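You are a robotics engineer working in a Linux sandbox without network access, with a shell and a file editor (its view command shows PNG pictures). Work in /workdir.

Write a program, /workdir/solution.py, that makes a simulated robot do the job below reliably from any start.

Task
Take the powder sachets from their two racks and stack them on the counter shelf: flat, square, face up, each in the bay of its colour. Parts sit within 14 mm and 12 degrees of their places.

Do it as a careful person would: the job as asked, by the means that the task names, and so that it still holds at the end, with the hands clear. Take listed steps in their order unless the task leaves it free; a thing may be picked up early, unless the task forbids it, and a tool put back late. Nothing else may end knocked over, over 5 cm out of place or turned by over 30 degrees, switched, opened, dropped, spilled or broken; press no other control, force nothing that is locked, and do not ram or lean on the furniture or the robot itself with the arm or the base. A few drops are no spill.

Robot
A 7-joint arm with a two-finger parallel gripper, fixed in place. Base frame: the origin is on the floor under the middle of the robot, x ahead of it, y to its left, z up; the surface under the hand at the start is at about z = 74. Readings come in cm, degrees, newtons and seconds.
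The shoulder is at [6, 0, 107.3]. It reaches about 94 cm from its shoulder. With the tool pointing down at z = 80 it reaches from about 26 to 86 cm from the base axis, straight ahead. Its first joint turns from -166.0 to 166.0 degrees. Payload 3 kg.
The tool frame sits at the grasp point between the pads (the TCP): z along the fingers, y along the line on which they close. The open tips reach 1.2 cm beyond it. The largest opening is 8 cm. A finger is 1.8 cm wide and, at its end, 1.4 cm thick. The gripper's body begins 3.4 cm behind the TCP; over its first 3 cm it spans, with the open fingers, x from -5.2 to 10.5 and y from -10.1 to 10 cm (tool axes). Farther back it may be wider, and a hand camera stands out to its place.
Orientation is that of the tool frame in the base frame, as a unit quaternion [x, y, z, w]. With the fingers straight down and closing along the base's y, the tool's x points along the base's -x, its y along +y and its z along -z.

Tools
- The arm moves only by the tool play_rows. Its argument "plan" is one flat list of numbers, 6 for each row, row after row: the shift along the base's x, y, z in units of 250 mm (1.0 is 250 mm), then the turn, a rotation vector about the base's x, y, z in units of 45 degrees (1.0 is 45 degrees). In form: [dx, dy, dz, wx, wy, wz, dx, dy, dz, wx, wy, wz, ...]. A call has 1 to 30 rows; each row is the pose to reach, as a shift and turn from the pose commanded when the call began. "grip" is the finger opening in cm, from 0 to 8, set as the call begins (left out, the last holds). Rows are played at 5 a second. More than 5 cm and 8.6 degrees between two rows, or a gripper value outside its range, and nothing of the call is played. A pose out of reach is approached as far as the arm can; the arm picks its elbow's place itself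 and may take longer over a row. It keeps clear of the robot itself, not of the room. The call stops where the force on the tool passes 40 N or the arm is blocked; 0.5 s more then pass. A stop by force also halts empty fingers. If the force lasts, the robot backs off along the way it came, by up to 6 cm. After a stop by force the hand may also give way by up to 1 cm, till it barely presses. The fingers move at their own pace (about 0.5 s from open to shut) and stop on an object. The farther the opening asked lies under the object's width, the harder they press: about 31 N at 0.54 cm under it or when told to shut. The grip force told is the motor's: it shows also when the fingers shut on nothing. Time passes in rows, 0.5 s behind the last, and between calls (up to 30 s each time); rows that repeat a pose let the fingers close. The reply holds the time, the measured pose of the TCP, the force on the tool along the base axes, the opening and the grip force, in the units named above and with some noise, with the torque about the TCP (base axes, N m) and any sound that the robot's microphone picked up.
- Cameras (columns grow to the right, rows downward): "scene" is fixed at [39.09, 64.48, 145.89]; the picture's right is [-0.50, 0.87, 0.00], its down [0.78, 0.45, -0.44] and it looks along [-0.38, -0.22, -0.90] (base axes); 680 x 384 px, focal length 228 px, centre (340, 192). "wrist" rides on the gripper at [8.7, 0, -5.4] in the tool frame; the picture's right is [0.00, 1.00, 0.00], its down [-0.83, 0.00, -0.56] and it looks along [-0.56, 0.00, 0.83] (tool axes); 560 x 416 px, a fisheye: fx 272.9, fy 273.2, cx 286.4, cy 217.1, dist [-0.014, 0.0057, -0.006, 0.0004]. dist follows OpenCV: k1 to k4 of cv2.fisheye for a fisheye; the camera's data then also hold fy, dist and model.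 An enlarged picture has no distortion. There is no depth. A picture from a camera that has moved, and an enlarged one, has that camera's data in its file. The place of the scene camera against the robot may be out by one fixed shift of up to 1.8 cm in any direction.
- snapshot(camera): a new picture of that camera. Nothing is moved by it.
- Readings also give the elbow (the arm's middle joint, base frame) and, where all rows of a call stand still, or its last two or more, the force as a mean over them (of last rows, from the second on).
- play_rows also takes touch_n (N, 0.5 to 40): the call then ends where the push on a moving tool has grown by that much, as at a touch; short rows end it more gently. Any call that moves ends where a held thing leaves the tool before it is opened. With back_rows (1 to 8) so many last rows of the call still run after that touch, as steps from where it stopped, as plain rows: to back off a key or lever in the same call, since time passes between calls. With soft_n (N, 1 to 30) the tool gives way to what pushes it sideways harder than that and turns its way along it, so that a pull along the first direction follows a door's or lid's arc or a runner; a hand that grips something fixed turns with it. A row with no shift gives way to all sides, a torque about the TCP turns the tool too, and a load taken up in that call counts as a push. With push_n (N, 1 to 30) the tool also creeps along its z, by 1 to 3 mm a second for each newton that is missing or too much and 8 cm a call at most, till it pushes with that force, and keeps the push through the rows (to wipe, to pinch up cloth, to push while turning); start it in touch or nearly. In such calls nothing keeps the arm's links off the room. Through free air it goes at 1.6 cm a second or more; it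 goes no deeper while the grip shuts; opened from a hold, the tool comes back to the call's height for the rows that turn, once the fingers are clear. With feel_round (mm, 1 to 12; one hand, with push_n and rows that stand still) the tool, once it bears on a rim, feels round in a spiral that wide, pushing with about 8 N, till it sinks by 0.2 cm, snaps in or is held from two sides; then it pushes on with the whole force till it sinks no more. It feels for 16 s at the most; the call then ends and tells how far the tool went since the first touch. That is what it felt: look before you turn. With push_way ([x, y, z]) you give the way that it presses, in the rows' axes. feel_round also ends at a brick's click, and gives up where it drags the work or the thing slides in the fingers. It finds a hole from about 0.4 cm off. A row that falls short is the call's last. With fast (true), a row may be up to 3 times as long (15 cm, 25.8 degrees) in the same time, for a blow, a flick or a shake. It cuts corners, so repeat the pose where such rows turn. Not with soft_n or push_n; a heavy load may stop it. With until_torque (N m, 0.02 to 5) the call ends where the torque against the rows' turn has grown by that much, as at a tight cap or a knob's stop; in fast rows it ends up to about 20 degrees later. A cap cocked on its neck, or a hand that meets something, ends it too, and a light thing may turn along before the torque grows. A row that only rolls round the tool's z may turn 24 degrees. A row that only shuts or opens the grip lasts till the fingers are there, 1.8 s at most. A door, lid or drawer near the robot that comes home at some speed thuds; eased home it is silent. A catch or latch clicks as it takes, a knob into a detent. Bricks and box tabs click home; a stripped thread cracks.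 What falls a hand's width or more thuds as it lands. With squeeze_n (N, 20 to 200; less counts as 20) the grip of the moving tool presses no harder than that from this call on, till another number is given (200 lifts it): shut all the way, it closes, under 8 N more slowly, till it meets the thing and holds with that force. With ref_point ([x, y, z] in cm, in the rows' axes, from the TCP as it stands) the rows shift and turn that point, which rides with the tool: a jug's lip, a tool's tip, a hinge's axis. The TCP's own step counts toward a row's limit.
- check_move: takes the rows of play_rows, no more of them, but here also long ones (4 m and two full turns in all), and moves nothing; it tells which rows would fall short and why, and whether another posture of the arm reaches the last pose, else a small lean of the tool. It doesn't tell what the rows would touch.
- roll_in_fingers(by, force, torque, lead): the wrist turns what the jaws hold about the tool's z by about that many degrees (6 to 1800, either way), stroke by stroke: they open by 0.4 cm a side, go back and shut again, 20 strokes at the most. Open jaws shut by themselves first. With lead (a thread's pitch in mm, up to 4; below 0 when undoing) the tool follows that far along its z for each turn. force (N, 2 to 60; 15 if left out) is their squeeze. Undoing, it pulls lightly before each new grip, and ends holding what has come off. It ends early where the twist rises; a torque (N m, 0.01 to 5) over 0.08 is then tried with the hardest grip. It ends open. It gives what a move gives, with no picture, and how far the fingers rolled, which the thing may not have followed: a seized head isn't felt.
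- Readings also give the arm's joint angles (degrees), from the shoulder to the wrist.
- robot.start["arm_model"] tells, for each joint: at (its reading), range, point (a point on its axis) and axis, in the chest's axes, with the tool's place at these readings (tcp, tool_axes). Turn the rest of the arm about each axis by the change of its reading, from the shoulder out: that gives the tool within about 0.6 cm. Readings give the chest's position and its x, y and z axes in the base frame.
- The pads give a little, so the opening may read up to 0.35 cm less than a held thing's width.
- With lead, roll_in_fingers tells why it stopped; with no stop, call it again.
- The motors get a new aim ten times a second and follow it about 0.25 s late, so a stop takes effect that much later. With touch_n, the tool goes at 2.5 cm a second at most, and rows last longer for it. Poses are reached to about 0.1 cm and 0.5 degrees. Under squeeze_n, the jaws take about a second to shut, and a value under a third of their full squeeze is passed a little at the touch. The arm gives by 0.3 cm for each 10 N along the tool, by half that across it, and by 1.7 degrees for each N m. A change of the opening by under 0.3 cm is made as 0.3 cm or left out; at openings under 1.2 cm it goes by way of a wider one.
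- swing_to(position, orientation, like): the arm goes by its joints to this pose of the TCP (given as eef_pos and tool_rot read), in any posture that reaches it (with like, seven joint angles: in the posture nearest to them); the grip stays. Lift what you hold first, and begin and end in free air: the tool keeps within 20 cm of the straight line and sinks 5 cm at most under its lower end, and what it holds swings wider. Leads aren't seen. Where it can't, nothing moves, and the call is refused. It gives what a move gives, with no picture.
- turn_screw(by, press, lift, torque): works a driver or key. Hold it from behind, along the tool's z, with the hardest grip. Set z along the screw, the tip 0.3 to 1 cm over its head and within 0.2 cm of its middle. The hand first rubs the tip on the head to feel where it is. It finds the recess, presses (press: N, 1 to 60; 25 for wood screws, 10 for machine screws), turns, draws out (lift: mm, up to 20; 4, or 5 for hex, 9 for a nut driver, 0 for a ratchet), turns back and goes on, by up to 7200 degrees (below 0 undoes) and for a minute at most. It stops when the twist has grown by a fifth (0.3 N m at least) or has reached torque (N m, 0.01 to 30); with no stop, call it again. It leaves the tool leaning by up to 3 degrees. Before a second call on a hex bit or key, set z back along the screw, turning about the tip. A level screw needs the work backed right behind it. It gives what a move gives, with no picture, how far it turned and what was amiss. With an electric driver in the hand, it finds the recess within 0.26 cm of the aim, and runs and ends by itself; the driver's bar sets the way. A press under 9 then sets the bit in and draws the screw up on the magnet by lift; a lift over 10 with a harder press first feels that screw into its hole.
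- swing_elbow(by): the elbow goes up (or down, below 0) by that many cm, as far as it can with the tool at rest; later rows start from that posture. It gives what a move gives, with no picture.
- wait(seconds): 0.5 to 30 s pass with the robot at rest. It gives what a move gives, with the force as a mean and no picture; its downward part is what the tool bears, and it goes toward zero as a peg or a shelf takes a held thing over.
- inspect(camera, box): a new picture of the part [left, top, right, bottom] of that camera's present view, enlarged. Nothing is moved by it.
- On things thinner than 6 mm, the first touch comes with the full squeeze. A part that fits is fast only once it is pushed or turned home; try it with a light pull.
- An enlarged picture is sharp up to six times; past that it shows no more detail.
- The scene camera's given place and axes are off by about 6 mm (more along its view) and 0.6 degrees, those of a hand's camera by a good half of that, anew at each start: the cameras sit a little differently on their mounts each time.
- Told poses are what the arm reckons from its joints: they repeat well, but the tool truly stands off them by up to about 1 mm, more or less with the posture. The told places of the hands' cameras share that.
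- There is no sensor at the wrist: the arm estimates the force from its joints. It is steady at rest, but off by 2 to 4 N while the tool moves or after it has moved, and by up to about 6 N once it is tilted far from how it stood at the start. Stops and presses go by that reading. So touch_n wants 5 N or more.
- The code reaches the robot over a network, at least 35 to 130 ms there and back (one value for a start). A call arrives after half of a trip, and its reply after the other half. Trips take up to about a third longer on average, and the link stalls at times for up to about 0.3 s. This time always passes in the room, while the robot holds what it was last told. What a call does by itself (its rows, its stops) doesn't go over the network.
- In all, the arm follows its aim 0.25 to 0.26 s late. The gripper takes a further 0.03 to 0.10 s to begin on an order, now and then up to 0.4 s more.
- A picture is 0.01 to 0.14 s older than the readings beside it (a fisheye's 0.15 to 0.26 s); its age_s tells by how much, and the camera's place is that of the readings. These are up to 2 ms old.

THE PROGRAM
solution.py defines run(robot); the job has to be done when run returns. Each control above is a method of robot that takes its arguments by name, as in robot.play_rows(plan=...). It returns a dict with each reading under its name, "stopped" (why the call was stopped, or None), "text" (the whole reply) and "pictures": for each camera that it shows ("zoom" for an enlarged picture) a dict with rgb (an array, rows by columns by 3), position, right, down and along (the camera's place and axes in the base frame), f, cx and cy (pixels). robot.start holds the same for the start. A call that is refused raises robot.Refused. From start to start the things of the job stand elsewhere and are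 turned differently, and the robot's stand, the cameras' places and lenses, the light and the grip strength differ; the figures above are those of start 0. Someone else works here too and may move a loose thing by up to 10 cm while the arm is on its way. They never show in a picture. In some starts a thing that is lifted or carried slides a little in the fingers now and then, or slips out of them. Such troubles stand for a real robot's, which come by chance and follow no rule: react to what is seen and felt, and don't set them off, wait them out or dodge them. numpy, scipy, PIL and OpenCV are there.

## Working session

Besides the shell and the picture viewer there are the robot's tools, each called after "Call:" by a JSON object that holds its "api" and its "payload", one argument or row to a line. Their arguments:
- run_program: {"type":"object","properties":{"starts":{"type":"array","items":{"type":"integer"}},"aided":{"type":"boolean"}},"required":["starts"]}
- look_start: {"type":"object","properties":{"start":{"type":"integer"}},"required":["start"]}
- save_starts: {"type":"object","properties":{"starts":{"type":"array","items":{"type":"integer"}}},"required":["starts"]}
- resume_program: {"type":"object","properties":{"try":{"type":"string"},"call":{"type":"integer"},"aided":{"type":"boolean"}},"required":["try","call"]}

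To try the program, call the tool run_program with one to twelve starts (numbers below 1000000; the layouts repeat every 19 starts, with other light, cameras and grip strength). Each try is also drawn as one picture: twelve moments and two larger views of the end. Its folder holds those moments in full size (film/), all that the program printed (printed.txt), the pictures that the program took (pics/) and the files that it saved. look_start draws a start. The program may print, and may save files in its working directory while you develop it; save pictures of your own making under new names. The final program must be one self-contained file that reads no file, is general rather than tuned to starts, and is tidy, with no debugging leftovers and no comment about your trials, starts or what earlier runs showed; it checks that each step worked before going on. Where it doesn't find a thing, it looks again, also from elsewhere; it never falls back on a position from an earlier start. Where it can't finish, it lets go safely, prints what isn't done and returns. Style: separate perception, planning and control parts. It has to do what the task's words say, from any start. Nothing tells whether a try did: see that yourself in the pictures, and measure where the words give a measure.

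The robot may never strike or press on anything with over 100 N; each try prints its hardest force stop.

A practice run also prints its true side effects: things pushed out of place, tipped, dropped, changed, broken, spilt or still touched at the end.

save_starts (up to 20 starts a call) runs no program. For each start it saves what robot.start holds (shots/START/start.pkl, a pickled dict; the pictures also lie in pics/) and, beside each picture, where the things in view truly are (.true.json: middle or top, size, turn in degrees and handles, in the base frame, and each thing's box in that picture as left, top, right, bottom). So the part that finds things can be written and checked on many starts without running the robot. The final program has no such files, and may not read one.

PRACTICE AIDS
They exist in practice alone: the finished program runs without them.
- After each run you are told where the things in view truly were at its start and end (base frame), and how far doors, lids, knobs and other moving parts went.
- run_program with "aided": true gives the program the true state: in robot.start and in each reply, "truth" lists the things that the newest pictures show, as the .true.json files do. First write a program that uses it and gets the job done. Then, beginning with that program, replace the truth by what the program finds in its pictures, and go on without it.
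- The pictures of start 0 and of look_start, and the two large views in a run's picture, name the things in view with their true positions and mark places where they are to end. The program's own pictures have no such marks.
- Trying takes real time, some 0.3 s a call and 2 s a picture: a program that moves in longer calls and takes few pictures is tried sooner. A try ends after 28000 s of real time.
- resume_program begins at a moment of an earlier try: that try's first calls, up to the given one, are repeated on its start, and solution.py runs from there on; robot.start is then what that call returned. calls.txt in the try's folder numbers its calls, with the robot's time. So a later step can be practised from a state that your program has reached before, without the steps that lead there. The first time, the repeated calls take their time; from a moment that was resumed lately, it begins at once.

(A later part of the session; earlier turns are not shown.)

View /tmp/a.png

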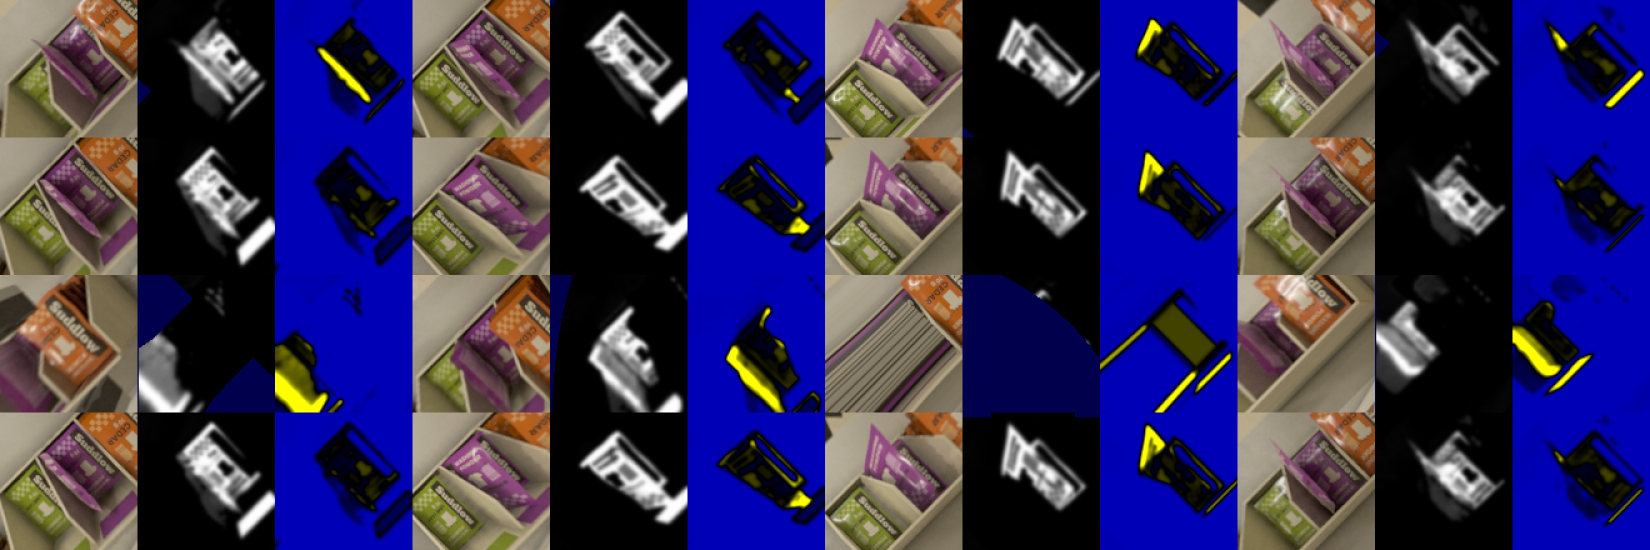

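```bash
cd /workdir; wc -l src/*; cat src/00_head* src/10_shapes* src/20_view*
```

```text
   18 src/00_head.py
  284 src/10_shapes.py
  231 src/20_view.py
  116 src/30_read.py
  111 src/35_stray.py
  382 src/40_plan.py
   97 src/50_control.py
  458 src/60_job.py
 1697 total
"""Stack the powder sachets from their two racks in the bays of the counter shelf.

A sachet is wider than the gripper opens, so it is pinched by its faces at the
top edge, stood on its lower edge beside one wall of its bay, and then tipped
over with a finger under it until it lies face up.

Parts: shapes, perception, planning, control, the job.  Units: cm, degrees, N.
"""
from contextlib import suppress
from dataclasses import dataclass, field, replace
from itertools import chain, product, takewhile

import cv2
import numpy as np
from scipy.ndimage import map_coordinates, uniform_filter1d
from scipy.optimize import least_squares
from scipy.spatial.transform import Rotation

# =============================================================================
# Shapes
# =============================================================================

TABLE = 74.0
UP = np.array([0.0, 0.0, 1.0])
BOTH = np.array([-1.0, 1.0])
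COLOURS = ("orange", "purple", "green")
SIDES = {1: "left", -1: "right"}

LENGTH, WIDTH, THICK = 15.5, 9.6, 1.4           # a sachet: x along it, y toward its name band
BEVEL = 2.3                                     # over which it thins out toward a short edge
BAND_HALF, BAND_NEAR, BAND_FAR = 6.8, 1.8, 4.15
LAYER = 1.45                                    # what each sachet adds to a stack

SLOTS, PITCH, SLOT_WIDTH = 9, 3.5, 1.7          # a rack: x runs along its slots' row
RACK_HALF, BLOCK_HALF = 16.3, 8.15
RACK_FLOOR, RACK_TOP = 74.5, 79.5
SACHET_TOP = RACK_FLOOR + WIDTH

BAYS, BAY_PITCH, WALL = 3, 12.0, 0.6            # the shelf: x runs from lip to back wall
BAY_DEEP, BAY_WIDE = 8.6, 5.7                   # half the inside of a bay
SHELF_FLOOR, LIP_TOP, WALL_TOP, BACK_TOP = 74.8, 76.5, 84.3, 85.0
WALL_KNEE = 1.7                                 # where the dividers' slope ends
LABEL_HALF, LABEL_LOW, LABEL_HIGH = 4.5, 81.0, 84.0
BRINK = -21.8                                   # the counter's front edge, in the shelf's frame
STAND_HALF = (17.5, 22.5)                       # the plate under the robot, which is as high as the counter

PALM, WRIST, TIP = 3.4, 21.0, 1.2               # the hand's body and wrist behind, its tips beyond the TCP
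FINGER_HALF, FINGER_THICK = 0.9, 1.4
PINCH = 2.0                                     # how far under a sachet's top edge the TCP takes it


def turn(axis, degrees):
    return Rotation.from_rotvec(np.radians(degrees) * np.asarray(axis, float)).as_matrix()


def wrap(degrees):
    return (degrees + 180.0) % 360.0 - 180.0


def angle_of(cosine):
    return np.degrees(np.arccos(np.clip(cosine, -1, 1)))


def apart(pose, other):
    """Whether two poses on the table (x, y, yaw) differ by more than the errors of seeing them."""
    return np.hypot(*(pose - other)[:2]) > 1.5 or abs(wrap(pose[2] - other[2])) > 4.0


@dataclass
class Frame:
    """A place and its axes (columns) in the base frame."""
    origin: np.ndarray
    axes: np.ndarray

    @staticmethod
    def on_table(pose):
        """The frame of a thing that stands at (x, y, yaw); heights stay absolute."""
        return Frame(np.array([pose[0], pose[1], 0.0]), turn(UP, pose[2]))

    def to_base(self, points):
        return np.asarray(points, float) @ self.axes.T + self.origin

    def to_local(self, points):
        return (np.asarray(points, float) - self.origin) @ self.axes

    def place(self, solids):
        """Solids given in this frame, in the base frame."""
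        normals = [solid[:, :3] @ self.axes.T for solid in solids]
        return [np.c_[normal, solid[:, 3] + normal @ self.origin] for normal, solid in zip(normals, solids)]

    def shifted(self, shift):
        return Frame(self.origin + shift, self.axes)

    def turn_to(self, other):
        return Rotation.from_matrix(other.axes @ self.axes.T).as_rotvec(degrees=True)

    def toward(self, other, share):
        """The frame at that share of the straight way to the other."""
        return Frame(self.origin + share * (other.origin - self.origin), turn(self.turn_to(other), share) @ self.axes)


def box(x, y, z):
    """A solid as six half-spaces (normal, offset), from its three ranges."""
    return np.array([[-1, 0, 0, -min(x)], [1, 0, 0, max(x)], [0, -1, 0, -min(y)],
                     [0, 1, 0, max(y)], [0, 0, -1, -min(z)], [0, 0, 1, max(z)]], float)


def grid(*ranges):
    return np.stack(np.meshgrid(*ranges, indexing="ij"), -1)


def along_edges(edges, spacing):
    """Sample points on line segments, with the direction of the segment at each."""
    points, tangents = [], []
    for a, b in np.array(edges, float):
        length = np.linalg.norm(b - a)
        count = max(2, int(length / spacing))
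        points.append(a + np.outer((np.arange(count) + 0.5) / count, b - a))
        tangents.append(np.tile((b - a) / length, (count, 1)))
    return np.vstack(points), np.vstack(tangents)


@dataclass
class Sachet:
    colour: str
    facing: int         # its printed face looks along (+1) or against (-1) the rack's x
    shift: float = 0.0  # along its slot


UNREAD = Sachet("unread", 0)


@dataclass
class Rack:
    pose: np.ndarray    # x, y, yaw
    side: int           # left (+1) or right (-1) of the shelf
    slots: list = field(default_factory=lambda: [UNREAD] * SLOTS)
    drawn: float = 0.0  # how far the robot has drawn it in
    BRIGHT_TOPS, LEAST_OUTLINE = False, 0.4
    PERIOD = (PITCH, 0.0, 0.0)

    def __str__(self):
        return f"the {SIDES[self.side]} rack"

    def filled(self):
        return [slot for slot, sachet in enumerate(self.slots) if sachet]

    def known(self):
        return [slot for slot in self.filled() if self.slots[slot] is not UNREAD]

    @staticmethod
    def slot_x(slot):
        return (slot - (SLOTS - 1) / 2) * PITCH

    @staticmethod
    def tints():
        """The range of its colours' distances from the table's grey."""
        return 0.25, np.inf

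    def blocks(self):
        sides = [self.slot_x(k) + s * SLOT_WIDTH / 2 for k in range(SLOTS) for s in (-1, 1)]
        return np.reshape([-RACK_HALF] + sides + [RACK_HALF], (-1, 2))

    def solids(self):
        solids = [box(x, (-BLOCK_HALF, BLOCK_HALF), (TABLE, RACK_TOP)) for x in self.blocks()]
        solids.append(box((-RACK_HALF, RACK_HALF), (-BLOCK_HALF, BLOCK_HALF), (TABLE, RACK_FLOOR)))
        return solids + [self.content(slot) for slot in self.filled()]

    def content(self, slot):
        return box(self.slot_x(slot) + 0.5 * BOTH, LENGTH / 2 * BOTH, (RACK_FLOOR, SACHET_TOP))

    def patches(self, colour):
        """The solids that show that colour's hue, and how strongly."""
        wood = [(box(RACK_HALF * BOTH, BLOCK_HALF * BOTH, (TABLE, RACK_TOP)), 0.35 * (colour == "orange"))]
        return wood + [(self.content(slot), 0.5) for slot in self.filled() if self.slots[slot].colour == colour]

    def edges(self):
        y, z = BLOCK_HALF, RACK_TOP
        sides = [((x, -y, z), (x, y, z)) for x in self.blocks().ravel()]
        ends = [((a + 0.2, s * y, z), (b - 0.2, s * y, z)) for a, b in self.blocks() for s in (-1, 1)]
        feet = [((-RACK_HALF, s * y, TABLE), (RACK_HALF, s * y, TABLE)) for s in (-1, 1)]
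        return along_edges(sides + ends + ends + feet, 0.8)

    def outline(self):
        corners = list(grid((-RACK_HALF, RACK_HALF), (-BLOCK_HALF, BLOCK_HALF), (TABLE, RACK_TOP)).reshape(-1, 3))
        corners += [(self.slot_x(k), s * LENGTH / 2, SACHET_TOP) for k in self.filled() for s in (-1, 1)]
        return np.array(corners)


@dataclass
class Shelf:
    pose: np.ndarray
    colours: list = field(default_factory=list)
    counts: list = field(default_factory=lambda: [0] * BAYS)
    tops: list = field(default_factory=lambda: [np.zeros(3)] * BAYS)    # poses of the top sachets in their bays
    shoved: np.ndarray = field(default_factory=lambda: np.zeros(3))     # how far the robot has changed its pose
    margin: float = 0.5                                                 # taken round a stack's sachets
    BRIGHT_TOPS, LEAST_OUTLINE = True, 0.15
    PERIOD = (0.0, BAY_PITCH, 0.0)

    def __str__(self):
        return "the shelf"

    @staticmethod
    def bay_y(bay):
        return (1 - bay) * BAY_PITCH

    @staticmethod
    def bay_at(y):
        return int(np.clip(np.rint(1 - y / BAY_PITCH), 0, BAYS - 1))

    def tints(self):
        return 0.06, np.inf if any(self.counts) else 0.3

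    def level(self, bay):
        return SHELF_FLOOR + LAYER * self.counts[bay]

    def solids(self):
        deep, wide = BAY_DEEP + WALL, 1.5 * BAY_PITCH + WALL / 2
        solids = [box((-deep, deep), (-wide, wide), (TABLE, SHELF_FLOOR)),
                  box((-deep, -BAY_DEEP), (-wide, wide), (TABLE, LIP_TOP)),
                  box((BAY_DEEP, deep), (-wide, wide), (TABLE, BACK_TOP))]
        slope = np.array([LIP_TOP - WALL_TOP, 0, WALL_KNEE + BAY_DEEP])
        slope /= np.linalg.norm(slope)
        for y in BAY_PITCH * np.arange(-1.5, 2):
            divider = box((-BAY_DEEP, BAY_DEEP), (y - WALL / 2, y + WALL / 2), (TABLE, WALL_TOP))
            solids.append(np.vstack([divider, np.append(slope, slope @ (WALL_KNEE, 0, WALL_TOP))]))
        return solids + [self.stack(bay) for bay in range(BAYS)]

    def stack(self, bay):
        x, y = (size / 2 + self.margin for size in (LENGTH, WIDTH))
        return box(x * BOTH, self.bay_y(bay) + y * BOTH, (TABLE, self.level(bay)))

    def patches(self, colour):
        """The solids that show that colour's hue, and how strongly."""
        bay = self.colours.index(colour)
        y, heights = self.bay_y(bay), (TABLE, self.level(bay))
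        label = box((BAY_DEEP, BAY_DEEP + WALL), y + LABEL_HALF * BOTH, (LABEL_LOW, LABEL_HIGH))
        top, band = Frame.on_table(self.tops[bay] + (0, y, 0)).place(
            [box(LENGTH / 2 * BOTH, WIDTH / 2 * BOTH, heights), box(BAND_HALF * BOTH, (BAND_NEAR, BAND_FAR), heights)])
        return [(label, 1.0)] + ([(self.stack(bay), 0.45), (top, 0.7), (band, 0.1)] if self.counts[bay] else [])

    def edges(self):
        """The rims of the walls' tops, each running with its top on the left."""
        deep, wide = BAY_DEEP + WALL, 1.5 * BAY_PITCH + WALL / 2
        edges = [((x, -s * wide, z), (x, s * wide, z)) for x, z, s in
                 ((-deep, LIP_TOP, -1), (-BAY_DEEP, LIP_TOP, 1), (BAY_DEEP, BACK_TOP, -1), (deep, BACK_TOP, 1))]
        for y in BAY_PITCH * np.arange(-1.5, 2):
            for s in (-1, 1):
                side = y - s * WALL / 2
                line = [(-BAY_DEEP, side, LIP_TOP), (WALL_KNEE, side, WALL_TOP), (BAY_DEEP, side, WALL_TOP)][::s]
                edges += [line[:2], line[1:]]
        return along_edges(edges, 0.7)

    def outline(self):
        deep, wide = BAY_DEEP + WALL, 1.5 * BAY_PITCH + WALL / 2
        profile = ((-deep, TABLE), (-deep, LIP_TOP), (WALL_KNEE, WALL_TOP), (deep, BACK_TOP), (deep, TABLE))
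        return np.array([(x, y, z) for x, z in profile for y in (-wide, wide)])


@dataclass
class Beyond:
    """Room behind the shelf or outside a rack, where other things may stand."""
    pose: np.ndarray
    solid: np.ndarray

    @staticmethod
    def all_round(shelf, racks):
        slope = np.array([-0.77, 0.0, 0.64])
        behind = np.vstack([box((0, 60), 60 * BOTH, (TABLE, 101)), np.append(slope, slope @ (14, 0, TABLE))])
        outside = [Beyond(rack.pose, box(40 * BOTH, (12 * rack.side, 60 * rack.side), (TABLE, 98))) for rack in racks]
        return [Beyond(shelf.pose, behind), *outside]

    def solids(self):
        return [self.solid]

    @staticmethod
    def patches(colour):
        return []


@dataclass
class Hold:
    """How a sachet sits in the fingers."""
    face: int               # its printed face looks along (+1) or against (-1) the tool's y
    span: float = WIDTH     # from the held edge to the far one
    depth: float = PINCH    # of the TCP under the held edge
    offset: float = 0.0     # of its middle along the tool's x
    doubt: float = 0.0      # by how much the depth may be greater


def solids_of(things):
    return [solid for thing in things for solid in Frame.on_table(thing.pose).place(thing.solids())]


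def hand_solids(opening):
    """The hand as its own camera sees it, in the tool frame."""
    fingers = [box((-1.3, 1.3), (s * (opening / 2 - 0.2), s * (opening / 2 + 3.0)), (-4, TIP + 0.2)) for s in (-1, 1)]
    return fingers + [box((-3.2, 3.2), (-11, 11), (-12, -PALM + 0.3))]



# =============================================================================
# Perception
# =============================================================================

SURE = 0.55     # the support from which a fitted pose is believed


def first_hit(eye, points, solids):
    """The share of the way from the eye to each of the points that is free of the convex solids."""
    rays = points - eye
    free = np.ones(rays.shape[:-1])
    for solid in solids:
        room = solid[:, 3] - 0.04 - solid[:, :3] @ eye
        rate = rays @ solid[:, :3].T
        rate[np.abs(rate) < 1e-9] = 1e-9
        cut = room / rate
        enter = np.where(rate < 0, cut, 0).max(-1).clip(0)
        free = np.where(enter < np.where(rate > 0, cut, 1).min(-1), np.minimum(free, enter), free)
    return free


class View:
    """A picture of the hand camera.  `mount` is the camera's error: turn (rad) and shift."""

    def __init__(self, picture, tool, hand, mount):
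        self.rgb = np.asarray(picture["rgb"], np.float32)
        self.log = np.log(cv2.GaussianBlur(self.rgb, (0, 0), 0.8) + 12.0)
        self.focal = np.array([picture["f"], picture.get("fy", picture["f"])])
        self.centre = np.array([picture["cx"], picture["cy"]])
        self.dist = picture["dist"]
        self.told = Frame(np.array(picture["position"], float),
                          np.array([picture["right"], picture["down"], picture["along"]], float).T)
        self.tool, self.hand = tool, hand
        chroma = -np.diff(self.log, axis=-1)
        plain = chroma[(np.abs(chroma - (0.06, 0.15)) < 0.25).all(-1) & (self.rgb.min(-1) > 40)]
        self.grey = np.percentile(plain, 25, axis=0) if len(plain) > 1000 else np.array([0.05, 0.1])
        self.remount(mount)

    def remount(self, mount):
        self.camera = Frame(self.told.to_base(mount[3:]), self.told.axes @ Rotation.from_rotvec(mount[:3]).as_matrix())

    def project(self, points):
        local = self.camera.to_local(points)
        radius = np.hypot(local[..., 0], local[..., 1]) + 1e-9
        angle = np.arctan2(radius, local[..., 2])
        bent = angle * np.polyval([*self.dist[::-1], 1.0], np.minimum(angle, 1.3) ** 2)
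        return self.centre + self.focal * local[..., :2] * (bent / radius)[..., None]

    def sees(self, points, things=()):
        """Which points are inside the picture and not behind the hand or one of the things."""
        pixels = self.project(points)
        seen = (pixels > 3).all(-1) & (pixels < np.array(self.rgb.shape[1::-1]) - 4).all(-1)
        seen &= np.linalg.norm((pixels - self.centre) / self.focal, axis=-1) < 1.0
        seen[seen] = first_hit(self.camera.origin, points[seen], self.tool.place(self.hand) + solids_of(things)) == 1
        return seen

    @staticmethod
    def read(image, pixels):
        where = [pixels[..., 1], pixels[..., 0]]
        return np.stack([map_coordinates(image[..., c], where, order=1, mode="nearest") for c in range(3)], -1)

    def colours(self, points):
        """Brightness (a logarithm) and chroma (red to green, green to blue, against grey) at the points."""
        log = self.read(self.log, self.project(points))
        return log.max(-1), -np.diff(log, axis=-1) - self.grey


class EdgeMatch:
    """The edge strength across each visible edge point of a thing, at its assumed pose."""
    STEP = 0.5

    def __init__(self, view, thing, others, reach):
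        frame = Frame.on_table(thing.pose)
        local, tangents = thing.edges()
        seen = view.sees(frame.to_base(local), [thing, *others])
        self.view, self.local = view, local[seen]
        points = frame.to_base(self.local)
        self.pixels = view.project(points)
        along = view.project(frame.to_base(self.local + 0.05 * tangents[seen])) - self.pixels
        along /= np.linalg.norm(along, axis=1, keepdims=True) + 1e-9
        self.normals = along[:, ::-1] * (1, -1)
        self.slopes = np.stack([(self.offsets(thing.pose + step) / 0.02) for step in 0.02 * np.eye(3)], -1)
        span = np.abs(self.slopes) @ reach
        self.half = int((min(span.max(initial=0), 60) + 6) / self.STEP)
        across = self.STEP * np.arange(-self.half, self.half + 1)
        line = self.pixels[:, None] + across[:, None] * self.normals[:, None]
        colour = np.mean([view.read(view.log, line + k * along[:, None]) for k in (-2, 0, 2)], 0)
        gradient = np.gradient(colour, self.STEP, axis=1)
        self.strength = np.linalg.norm(gradient, axis=-1)
        if thing.BRIGHT_TOPS:
            self.strength *= gradient.sum(-1) > -0.3 * self.strength

    def offsets(self, pose):
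        """How far the edges move in the picture, across themselves, if the thing is at `pose`."""
        moved = self.view.project(Frame.on_table(pose).to_base(self.local))
        return ((moved - self.pixels) * self.normals).sum(-1)

    def best_shift(self, reach):
        """The change of pose, within reach, that lays the most edges onto edges of the picture."""
        capped = self.strength / (self.strength + 0.06)
        sharp = capped - uniform_filter1d(capped, 17, axis=1)
        shifts = grid(*[np.arange(-r, r + 1e-6, s) for r, s in zip(reach, (0.15, 0.15, 0.6))]).reshape(-1, 3)
        score = np.zeros(len(shifts))
        for profile, slope in zip(sharp, self.slopes):
            index = np.rint(shifts @ slope / self.STEP).astype(int) + self.half
            score += profile[np.clip(index, 0, 2 * self.half)]
        return shifts[score.argmax()]

    def lock(self, window):
        """Take for each point the strongest edge within `window` pixels."""
        width = int(window / self.STEP)
        part = self.strength[:, self.half - width:self.half + width + 1]
        best = part.argmax(1)
        inner = np.clip(best, 1, 2 * width - 1)
        left, peak, right = (part[np.arange(len(part)), inner + k] for k in (-1, 0, 1))
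        fine = 0.5 * (right - left) / np.maximum(2 * peak - left - right, 1e-6)
        self.found = (inner - width + np.clip(fine, -1, 1)) * self.STEP
        self.weight = (best == inner) * (peak > 0.02) * peak / (peak + 0.05)
        return self

    def misfit(self, pose):
        return self.weight * (self.offsets(pose) - self.found)

    def support(self, pose):
        """The share of the edge points that have an edge of the picture right under them."""
        hits = (self.weight > 0) & (np.abs(self.offsets(pose) - self.found) < 1.0)
        return hits.sum() / max(len(hits), 80)


def fit_edges(view, thing, others):
    """Move the thing's pose onto its edges in the picture; gives the support for the new pose."""
    reach = (1.5, 1.5, 4.2)
    thing.pose = thing.pose + EdgeMatch(view, thing, others, reach).best_shift(reach)
    for window in (3.0, 2.5):
        match, prior = EdgeMatch(view, thing, others, np.zeros(3)).lock(window), thing.pose
        thing.pose = least_squares(lambda pose: np.append(match.misfit(pose), pose - prior), prior,
                                   loss="cauchy", f_scale=0.4, diff_step=1e-6).x
    return match.support(thing.pose)


def calibrate(views, shelf):
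    """Find the hand camera's mounting error, and the shelf's pose, from views all round it."""
    spread = np.array([0.006] * 3 + [0.3] * 3)
    guess = np.append(np.zeros(6), shelf.pose)

    def misfit(values):
        for view in views:
            view.remount(values[:6])
        return np.concatenate([match.misfit(values[6:]) for match in matches] + [values[:6] / spread])

    for reach, window in ((1.5, 5.5), (0.9, 5.5), (0.6, 4.0), (0, 4.0), (0, 2.5), (0, 2.5)):
        matches = []
        for view in views:
            shelf.pose = guess[6:]
            if reach:
                within = reach * np.array([1.0, 1.0, 2.0])
                shelf.pose = shelf.pose + EdgeMatch(view, shelf, (), within).best_shift(within)
            matches.append(EdgeMatch(view, shelf, (), np.zeros(3)).lock(window))
        guess = least_squares(misfit, guess, loss="soft_l1", f_scale=0.4, x_scale=np.append(spread, (1, 1, 3))).x
        misfit(guess)
    shelf.pose = guess[6:]
    return guess[:6], min(match.support(shelf.pose) for match in matches)


def silhouette(view, thing):
    """The thing's outline, cast from the camera onto the level of the racks' tops."""
    rays = Frame.on_table(thing.pose).to_base(thing.outline()) - view.camera.origin
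    cast = view.camera.origin + rays * (RACK_TOP - view.camera.origin[2]) / rays[:, 2:]
    return cv2.convexHull(cast[:, :2].astype(np.float32))[:, 0]


def outline_matches(view, thing, others, radius, yaws):
    """Poses near the thing's at which its outline encloses tint and is ringed by grey, best first."""
    cell, span = 0.5, 30.0
    steps = np.arange(-radius - span, radius + span + cell / 2, cell)
    points = grid(thing.pose[0] + steps, thing.pose[1] + steps, [RACK_TOP])[:, :, 0]
    tint = np.linalg.norm(view.colours(points)[1], axis=-1)
    least, most = thing.tints()
    evidence = np.clip(np.minimum(2 * (tint / least - 1), 4 * (1 - tint / most)), -1, 1) * view.sees(points)
    evidence = np.ascontiguousarray(evidence.T, np.float32)
    for other in others:
        cv2.fillConvexPoly(evidence, np.int32(np.rint((silhouette(view, other) - points[0, 0, :2]) / cell)), 0.0)
    found = []
    for yaw in yaws:
        inside = np.zeros((int(2 * span / cell) + 1,) * 2, np.float32)
        outline = silhouette(view, replace(thing, pose=np.append(thing.pose[:2], yaw)))
        cv2.fillConvexPoly(inside, np.int32(np.rint((outline - thing.pose[:2] + span) / cell)), 1.0)
        ring = cv2.dilate(inside, np.ones((7, 7))) - inside
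        score = cv2.matchTemplate(evidence, inside / inside.sum() - 0.5 * ring / ring.sum(), cv2.TM_CCORR)
        for _ in range(3):
            _, best, _, where = cv2.minMaxLoc(score)
            found.append((best, np.append(thing.pose[:2] + np.array(where) * cell - radius, yaw)))
            cv2.circle(score, where, int(12 / cell), -9.0, -1)
    return sorted(found, key=lambda match: -match[0])


def best_fit(view, thing, others, poses):
    """Fit the thing's edges from each of the poses; gives the support and pose of the fit whose outline matches too."""
    found = [(0.0, 0.0, thing.pose)]
    for pose in poses:
        guess = replace(thing, pose=pose)
        support = fit_edges(view, guess, others)
        outline = outline_matches(view, guess, others, 0.0, guess.pose[2:])[0][0]
        if outline > thing.LEAST_OUTLINE:
            found.append((support + outline, support, guess.pose))
    return max(found, key=lambda match: match[0])[1:]


def search(view, thing, others, radius, swing):
    """Look for the thing within `radius` and `swing` of its pose; gives the support and the pose found."""
    seeds, poses = [], []
    for score, pose in outline_matches(view, thing, others, radius, thing.pose[2] + np.arange(-swing, swing + 1, 5.0)):
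        if score > 0.3 and all(np.hypot(*(pose - old)[:2]) > 8 or abs(pose[2] - old[2]) > 20 for old in seeds):
            seeds.append(pose)
    for pose in seeds[:4]:
        for near in (6.0, 2.0):
            yaws = pose[2] + near * np.arange(-2, 2.1, 0.4)
            pose = outline_matches(view, replace(thing, pose=pose), others, near, yaws)[0][1]
        poses += [pose + k * turn(UP, pose[2]) @ thing.PERIOD for k in (-1, 0, 1)]
    return best_fit(view, thing, others, poses)


def track(view, thing, others):
    """The pose of a thing that was seen before, or None if the view doesn't show it plainly."""
    outlined = outline_matches(view, thing, others, 11.0, thing.pose[2:])[0][1]
    support, pose = best_fit(view, thing, others, [thing.pose, outlined])
    if support < SURE or apart(pose, thing.pose):
        support, pose = search(view, thing, others, 13.0, 35.0)
    return pose if support > SURE else None
```

```bash
cd /workdir; cat src/30_read* src/35_stray*
```

```text
HUES = np.array([(0.693, 0.721), (0.668, -0.744), (-0.164, 0.986)])     # of COLOURS, as directions of chroma


def colour_votes(view, points):
    """For each colour, the share of the points that clearly have its hue."""
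    chroma = view.colours(points.reshape(-1, 3))[1]
    along = chroma @ HUES.T
    clear = along.max(1) > 0.35
    return np.bincount(along.argmax(1)[clear], minlength=len(COLOURS)) / max(len(chroma), 1)


def lettering(view, points, seen):
    """The contrast along rows of points 1 mm apart: high on the name band, low on a sachet's back."""
    brightness = view.read(view.log, view.project(points)).mean(-1)
    detail = brightness - uniform_filter1d(brightness, 21, axis=-1)
    return np.sqrt(np.mean(detail[seen] ** 2))


def read_bays(view, shelf):
    """The colour of each bay's label, or None unless all three are plain to see."""
    colours = []
    for bay in range(BAYS):
        label = grid([BAY_DEEP], shelf.bay_y(bay) + np.linspace(-0.8, 0.8, 15) * LABEL_HALF,
                     np.linspace(LABEL_LOW + 0.6, LABEL_HIGH - 0.6, 4))
        votes = colour_votes(view, Frame.on_table(shelf.pose).to_base(label))
        colours.append(COLOURS[votes.argmax()] if votes.max() > 0.6 else None)
    return colours if set(colours) == set(COLOURS) else None


def read_slot(view, rack, slot):
    """Votes for the colour of the sachet in the slot, and a vote (-1 to 1) for its facing."""
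    frame, x = Frame.on_table(rack.pose), rack.slot_x(slot)
    aside = frame.to_local(view.camera.origin)[0] - x
    top = grid([x], np.arange(-7.4, 7.5, 0.2), SACHET_TOP - np.arange(0, 0.35, 0.1))
    ends = grid([x], np.outer([-1, 1], np.arange(6.6, 7.6, 0.15)).ravel(), SACHET_TOP - np.arange(0.2, 2, 0.15))
    seams = frame.to_base(np.vstack([top.reshape(-1, 3), ends.reshape(-1, 3)]))
    votes = colour_votes(view, seams[view.sees(seams)])
    band = grid([x + 0.52 * np.sign(aside)], np.arange(-4.5, 4.5, 0.1), SACHET_TOP - np.arange(1.3, 2.8, 0.15))
    band = frame.to_base(band[0].swapaxes(0, 1))
    seen = view.sees(band, [rack])
    if abs(aside) < 5 or seen.mean() < 0.8:
        return votes, 0.0
    return votes, np.sign(aside) * np.clip((lettering(view, band, seen) - 0.085) / 0.03, -1, 1)


def read_slots(view, rack):
    return [read_slot(view, rack, slot) for slot in range(SLOTS)]


def judge_slots(readings):
    """What each slot holds, by the votes of several views; UNREAD where they don't make it plain."""
    sachets = []
    for slot in zip(*readings):
        votes, facing = (np.sum(column, 0) for column in zip(*slot))
        plain = abs(facing) > 0.8 and np.diff(np.sort(votes))[-1] > 0.65
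        sachets.append(Sachet(COLOURS[votes.argmax()], int(np.sign(facing))) if plain else UNREAD)
    return sachets


def slot_filled(view, rack, slot):
    """Whether a slot, seen from above, shows the print and folds of a sachet rather than bare wood."""
    frame = Frame.on_table(rack.pose)
    side = np.sign(frame.to_local(view.camera.origin)[1])
    strip = grid(rack.slot_x(slot) + np.arange(-0.7, 0.71, 0.1), side * np.arange(-2.5, 6.5, 0.1), [SACHET_TOP - 2])
    log = view.read(view.log, view.project(frame.to_base(strip[:, :, 0])))
    detail = np.sqrt(np.mean((log - uniform_filter1d(log, 31, axis=1)) ** 2, axis=(1, 2)))
    return detail.max() + np.sqrt(np.diff(log, axis=-1).var(1).sum(-1)).max() > 0.23


def pinched_right(view, colour):
    """Whether the fingers are on a seam of that colour, with the rack's side where it should be from there."""
    seam = view.tool.to_base(grid(np.arange(3.5, 7, 0.05), np.arange(-0.25, 0.26, 0.05), [-PINCH]))
    side = grid(BLOCK_HALF + np.array([-1.0, 1.0]), [-2, -1.75, -1.5, 1.5, 1.75, 2], [view.tool.origin[2] - RACK_TOP])
    wood, counter = np.linalg.norm(view.colours(view.tool.to_base(side[:, :, 0]))[1], axis=-1).mean(1)
    return colour_votes(view, seam)[COLOURS.index(colour)] > 0.08 and wood > counter + 0.1


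def match_band(views, shelf, bay, level):
    """How well, and at which pose in the bay, the colourless name band of a sachet lying on `level` fits."""
    cell, slack = 0.1, 30
    xs, ys = (cell * np.arange(-half - slack, half + slack + 1) for half in np.rint([LENGTH, WIDTH] / np.array(2 * cell)))
    x, y = np.meshgrid(np.abs(xs[slack:-slack]), ys[slack:-slack], indexing="ij")
    band = (x < BAND_HALF) & (y > BAND_NEAR) & (y < BAND_FAR)
    ring = (x < BAND_HALF + 0.6) & (y > BAND_NEAR - 0.5) & (y < BAND_FAR + 0.4) & ~band
    weight = np.where(x > BAND_HALF - 0.6, 3.0, 1.0)
    pattern = weight * ring / weight[ring].sum() - weight * band / weight[band].sum()
    points = grid(xs, ys, [level + 0.75 * THICK])[:, :, 0]
    hue, found = HUES[COLOURS.index(shelf.colours[bay])], []
    for yaw in np.add.outer((0, 180), np.arange(-15, 15.1, 1.5)).ravel():
        in_bay = Frame.on_table(shelf.pose).to_base(Frame.on_table((0, shelf.bay_y(bay), yaw)).to_base(points))
        tint = np.mean([np.clip(4 * view.colours(in_bay)[1] @ hue - 0.8, 0, 1) for view in views], 0)
        score = cv2.matchTemplate(np.float32(tint), np.float32(pattern), cv2.TM_CCORR)
        shift = cell * (np.array(np.unravel_index(score.argmax(), score.shape)) - slack)
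        found.append((score.max(), np.append(turn(UP, yaw)[:2, :2] @ shift, yaw)))
    return max(found, key=lambda match: match[0])


def read_top(view, shelf, bay):
    """The pose in its bay of the top sachet, or None unless it has the bay's colour and lies flat and face up."""
    level = shelf.level(bay) - LAYER
    score, pose = match_band([view], shelf, bay, level)
    raised = match_band([view], shelf, bay, level + 2 * LAYER)[0]
    return pose if score > max(0.55, raised) else None


def stack_grown(views, shelf, bay):
    """Whether one more sachet than counted lies face up in a bay, by the parallax between opposite views."""
    counted, grown = (match_band(views, shelf, bay, shelf.level(bay) - k * LAYER)[0] for k in (1.4, 0.4))
    return grown > max(0.55, counted)


def floor_bare(view, shelf, bay):
    floor = grid(np.arange(-7, 7.1, 0.5), shelf.bay_y(bay) + np.arange(-4.5, 4.6, 0.5), [SHELF_FLOOR])
    return colour_votes(view, Frame.on_table(shelf.pose).to_base(floor)).sum() < 0.04


FAINT, LIKELY, PLAIN = 0.05, 0.2, 0.8       # scores of a stray's fit


class Relief:
    """The heights at which the rays from an eye to the table's points first meet one of the things."""
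    CELL, SPAN = 0.3, 48.0

    def __init__(self, eye, things):
        self.eye, self.corner = eye, eye[:2] - self.SPAN
        steps = np.arange(0, 2 * self.SPAN, self.CELL)
        self.table = grid(self.corner[0] + steps, self.corner[1] + steps, [TABLE])[:, :, 0]
        self.height = self.hit_height(solids_of(things))

    @staticmethod
    def from_above(spot, things):
        return Relief(np.append(spot[:2], 1e4), things)

    def hit_height(self, solids):
        return self.eye[2] + first_hit(self.eye, self.table, solids) * (TABLE - self.eye[2])

    def cells(self, points):
        rays = points - self.eye
        cast = self.eye[:2] + rays[..., :2] * (TABLE - self.eye[2]) / rays[..., 2:]
        index = np.clip(np.rint((cast - self.corner) / self.CELL).astype(int), 0, len(self.table) - 1)
        return index[..., 0], index[..., 1]

    def drop_off(self, pose):
        """Take away the ground before the counter on which a shelf stands at this pose, but for the robot's stand."""
        before = Frame.on_table(pose).to_local(self.table)[..., 0] < BRINK
        bare = (np.abs(self.table[..., :2]) > STAND_HALF).any(-1) & (self.height < TABLE + 0.1)
        self.height[before & bare] = TABLE - WIDTH

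    def clearance(self, points):
        return points[..., 2] - self.height[self.cells(points)]


class HueMap(Relief):
    """How strongly a view shows a colour's hue, and how far that is from what the known things would show."""

    def __init__(self, view, things, colour):
        super().__init__(view.camera.origin, things)
        along = view.colours(self.table)[1] @ HUES.T
        shown = np.clip(along.max(-1), 0, 1) * (along.argmax(-1) == COLOURS.index(colour))
        expected = np.zeros_like(shown)
        for thing in things:
            for solid, hue in thing.patches(colour):
                expected[self.hit_height(Frame.on_table(thing.pose).place([solid])) > np.maximum(self.height - 0.2, TABLE)] = hue
        self.shown, self.surprise = (cv2.GaussianBlur(image, (0, 0), 1.3) for image in (shown, (shown - expected) ** 2 - shown ** 2))
        self.height[~view.sees(self.table)] = np.inf
        self.height[[0, -1]] = self.height[:, [0, -1]] = np.inf

    def gain(self, points, hues):
        """How much better the view is explained if the points have these hues."""
        cells = self.cells(points)
        return (self.surprise[cells] + hues * (2 * self.shown[cells] - hues)) * (points[..., 2] > self.height[cells] - 0.3)


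def sachet_print():
    """Points all over a sachet, and the strength of its hue there on its face and on its back."""
    points = grid(np.linspace(-1, 1, 33)[1::2] * LENGTH / 2, np.linspace(-1, 1, 21)[1::2] * WIDTH / 2, [0.0]).reshape(-1, 3)
    x, y, _ = points.T

    def within(half_x, low_y, high_y):
        return np.clip(half_x - np.abs(x) + 0.5, 0, 1) * np.clip(np.minimum(y - low_y, high_y - y) + 0.5, 0, 1)

    face = 0.8 - 0.2 * within(BAND_HALF, -3.8, BAND_NEAR) - 0.8 * within(BAND_HALF, BAND_NEAR, BAND_FAR)
    return points, face, 0.8 - 0.52 * within(6.3, -3.2, 3.2)


def explained(maps, relief, props, centres, axes):
    """How much of the views' colour a sachet explains in each of these poses.

    It is less where the sachet is inside something, floats, or stands above all the `props` near it.
    """
    local, face, back = sachet_print()
    points = centres[:, None] + local @ axes.swapaxes(1, 2)
    clearance = relief.clearance(points) - 0.4 * THICK * axes[:, 2:, 2] ** 8
    loft = centres[:, 2] - props[relief.cells(centres)]
    score = 1.2 * clearance.clip(-1, 0).mean(1) - 0.2 * ((clearance.min(1) - 1.5).clip(0) + (loft - 1.5).clip(0))
    for hue_map in maps:
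        rays = hue_map.eye - centres
        facing = (rays * axes[:, :, 2]).sum(1) / rays[:, 2]
        area = (np.abs(facing) + 0.05) * ((hue_map.eye[2] - TABLE) / rays[:, 2]) ** 2
        surface = points + (0.25 * THICK * np.sign(facing)[:, None] * axes[:, :, 2])[:, None]
        score += area * hue_map.gain(surface, np.where(facing[:, None] > 0, face, back)).mean(1)
    return score


def fit_stray(maps, relief):
    """The score and frame (z out of its face) of the sachet that best explains the maps, by a random search."""
    x, y, _ = relief.eye
    props = cv2.dilate(relief.height, cv2.getStructuringElement(cv2.MORPH_ELLIPSE, (37, 37)))
    spots = grid(x + np.arange(-30, 31), y + np.arange(-30, 31), np.arange(TABLE + 0.7, 92)).reshape(-1, 3)
    gains = [np.mean([hue_map.gain(spots, hue) for hue_map in maps], 0) for hue in (0.28, 0.7)]
    chance = np.max(gains, 0).clip(1e-3) ** 2 * (relief.clearance(spots) < WIDTH)
    random = np.random.default_rng(0)
    centres = random.choice(spots, 4096, p=chance / chance.sum()) + random.normal(0, 1.5, (4096, 3))
    turns = Rotation.random(4096, random)
    flips = Rotation.from_rotvec(np.pi * np.vstack([np.eye(3), np.zeros((12, 3))]))
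    scores = explained(maps, relief, props, centres, turns.as_matrix())
    for step, kept in zip(np.geomspace(2.0, 0.12, 36), np.geomspace(300, 2, 36).astype(int)):
        parents = np.argsort(-scores)[:kept].repeat(1500 // kept)
        noise = step * random.normal(size=(len(parents), 6)) * random.random((len(parents), 1))
        centres = centres[parents] + noise[:, :3]
        turns = Rotation.from_rotvec(noise[:, 3:] / 5) * turns[parents] * flips[random.integers(15, size=len(parents))]
        scores = explained(maps, relief, props, centres, turns.as_matrix()).reshape(kept, -1)
        scores = np.where(scores == scores.max(1, keepdims=True), scores, -9).ravel()
    best = scores.argmax()
    return scores[best], Frame(centres[best], turns[best].as_matrix())
```

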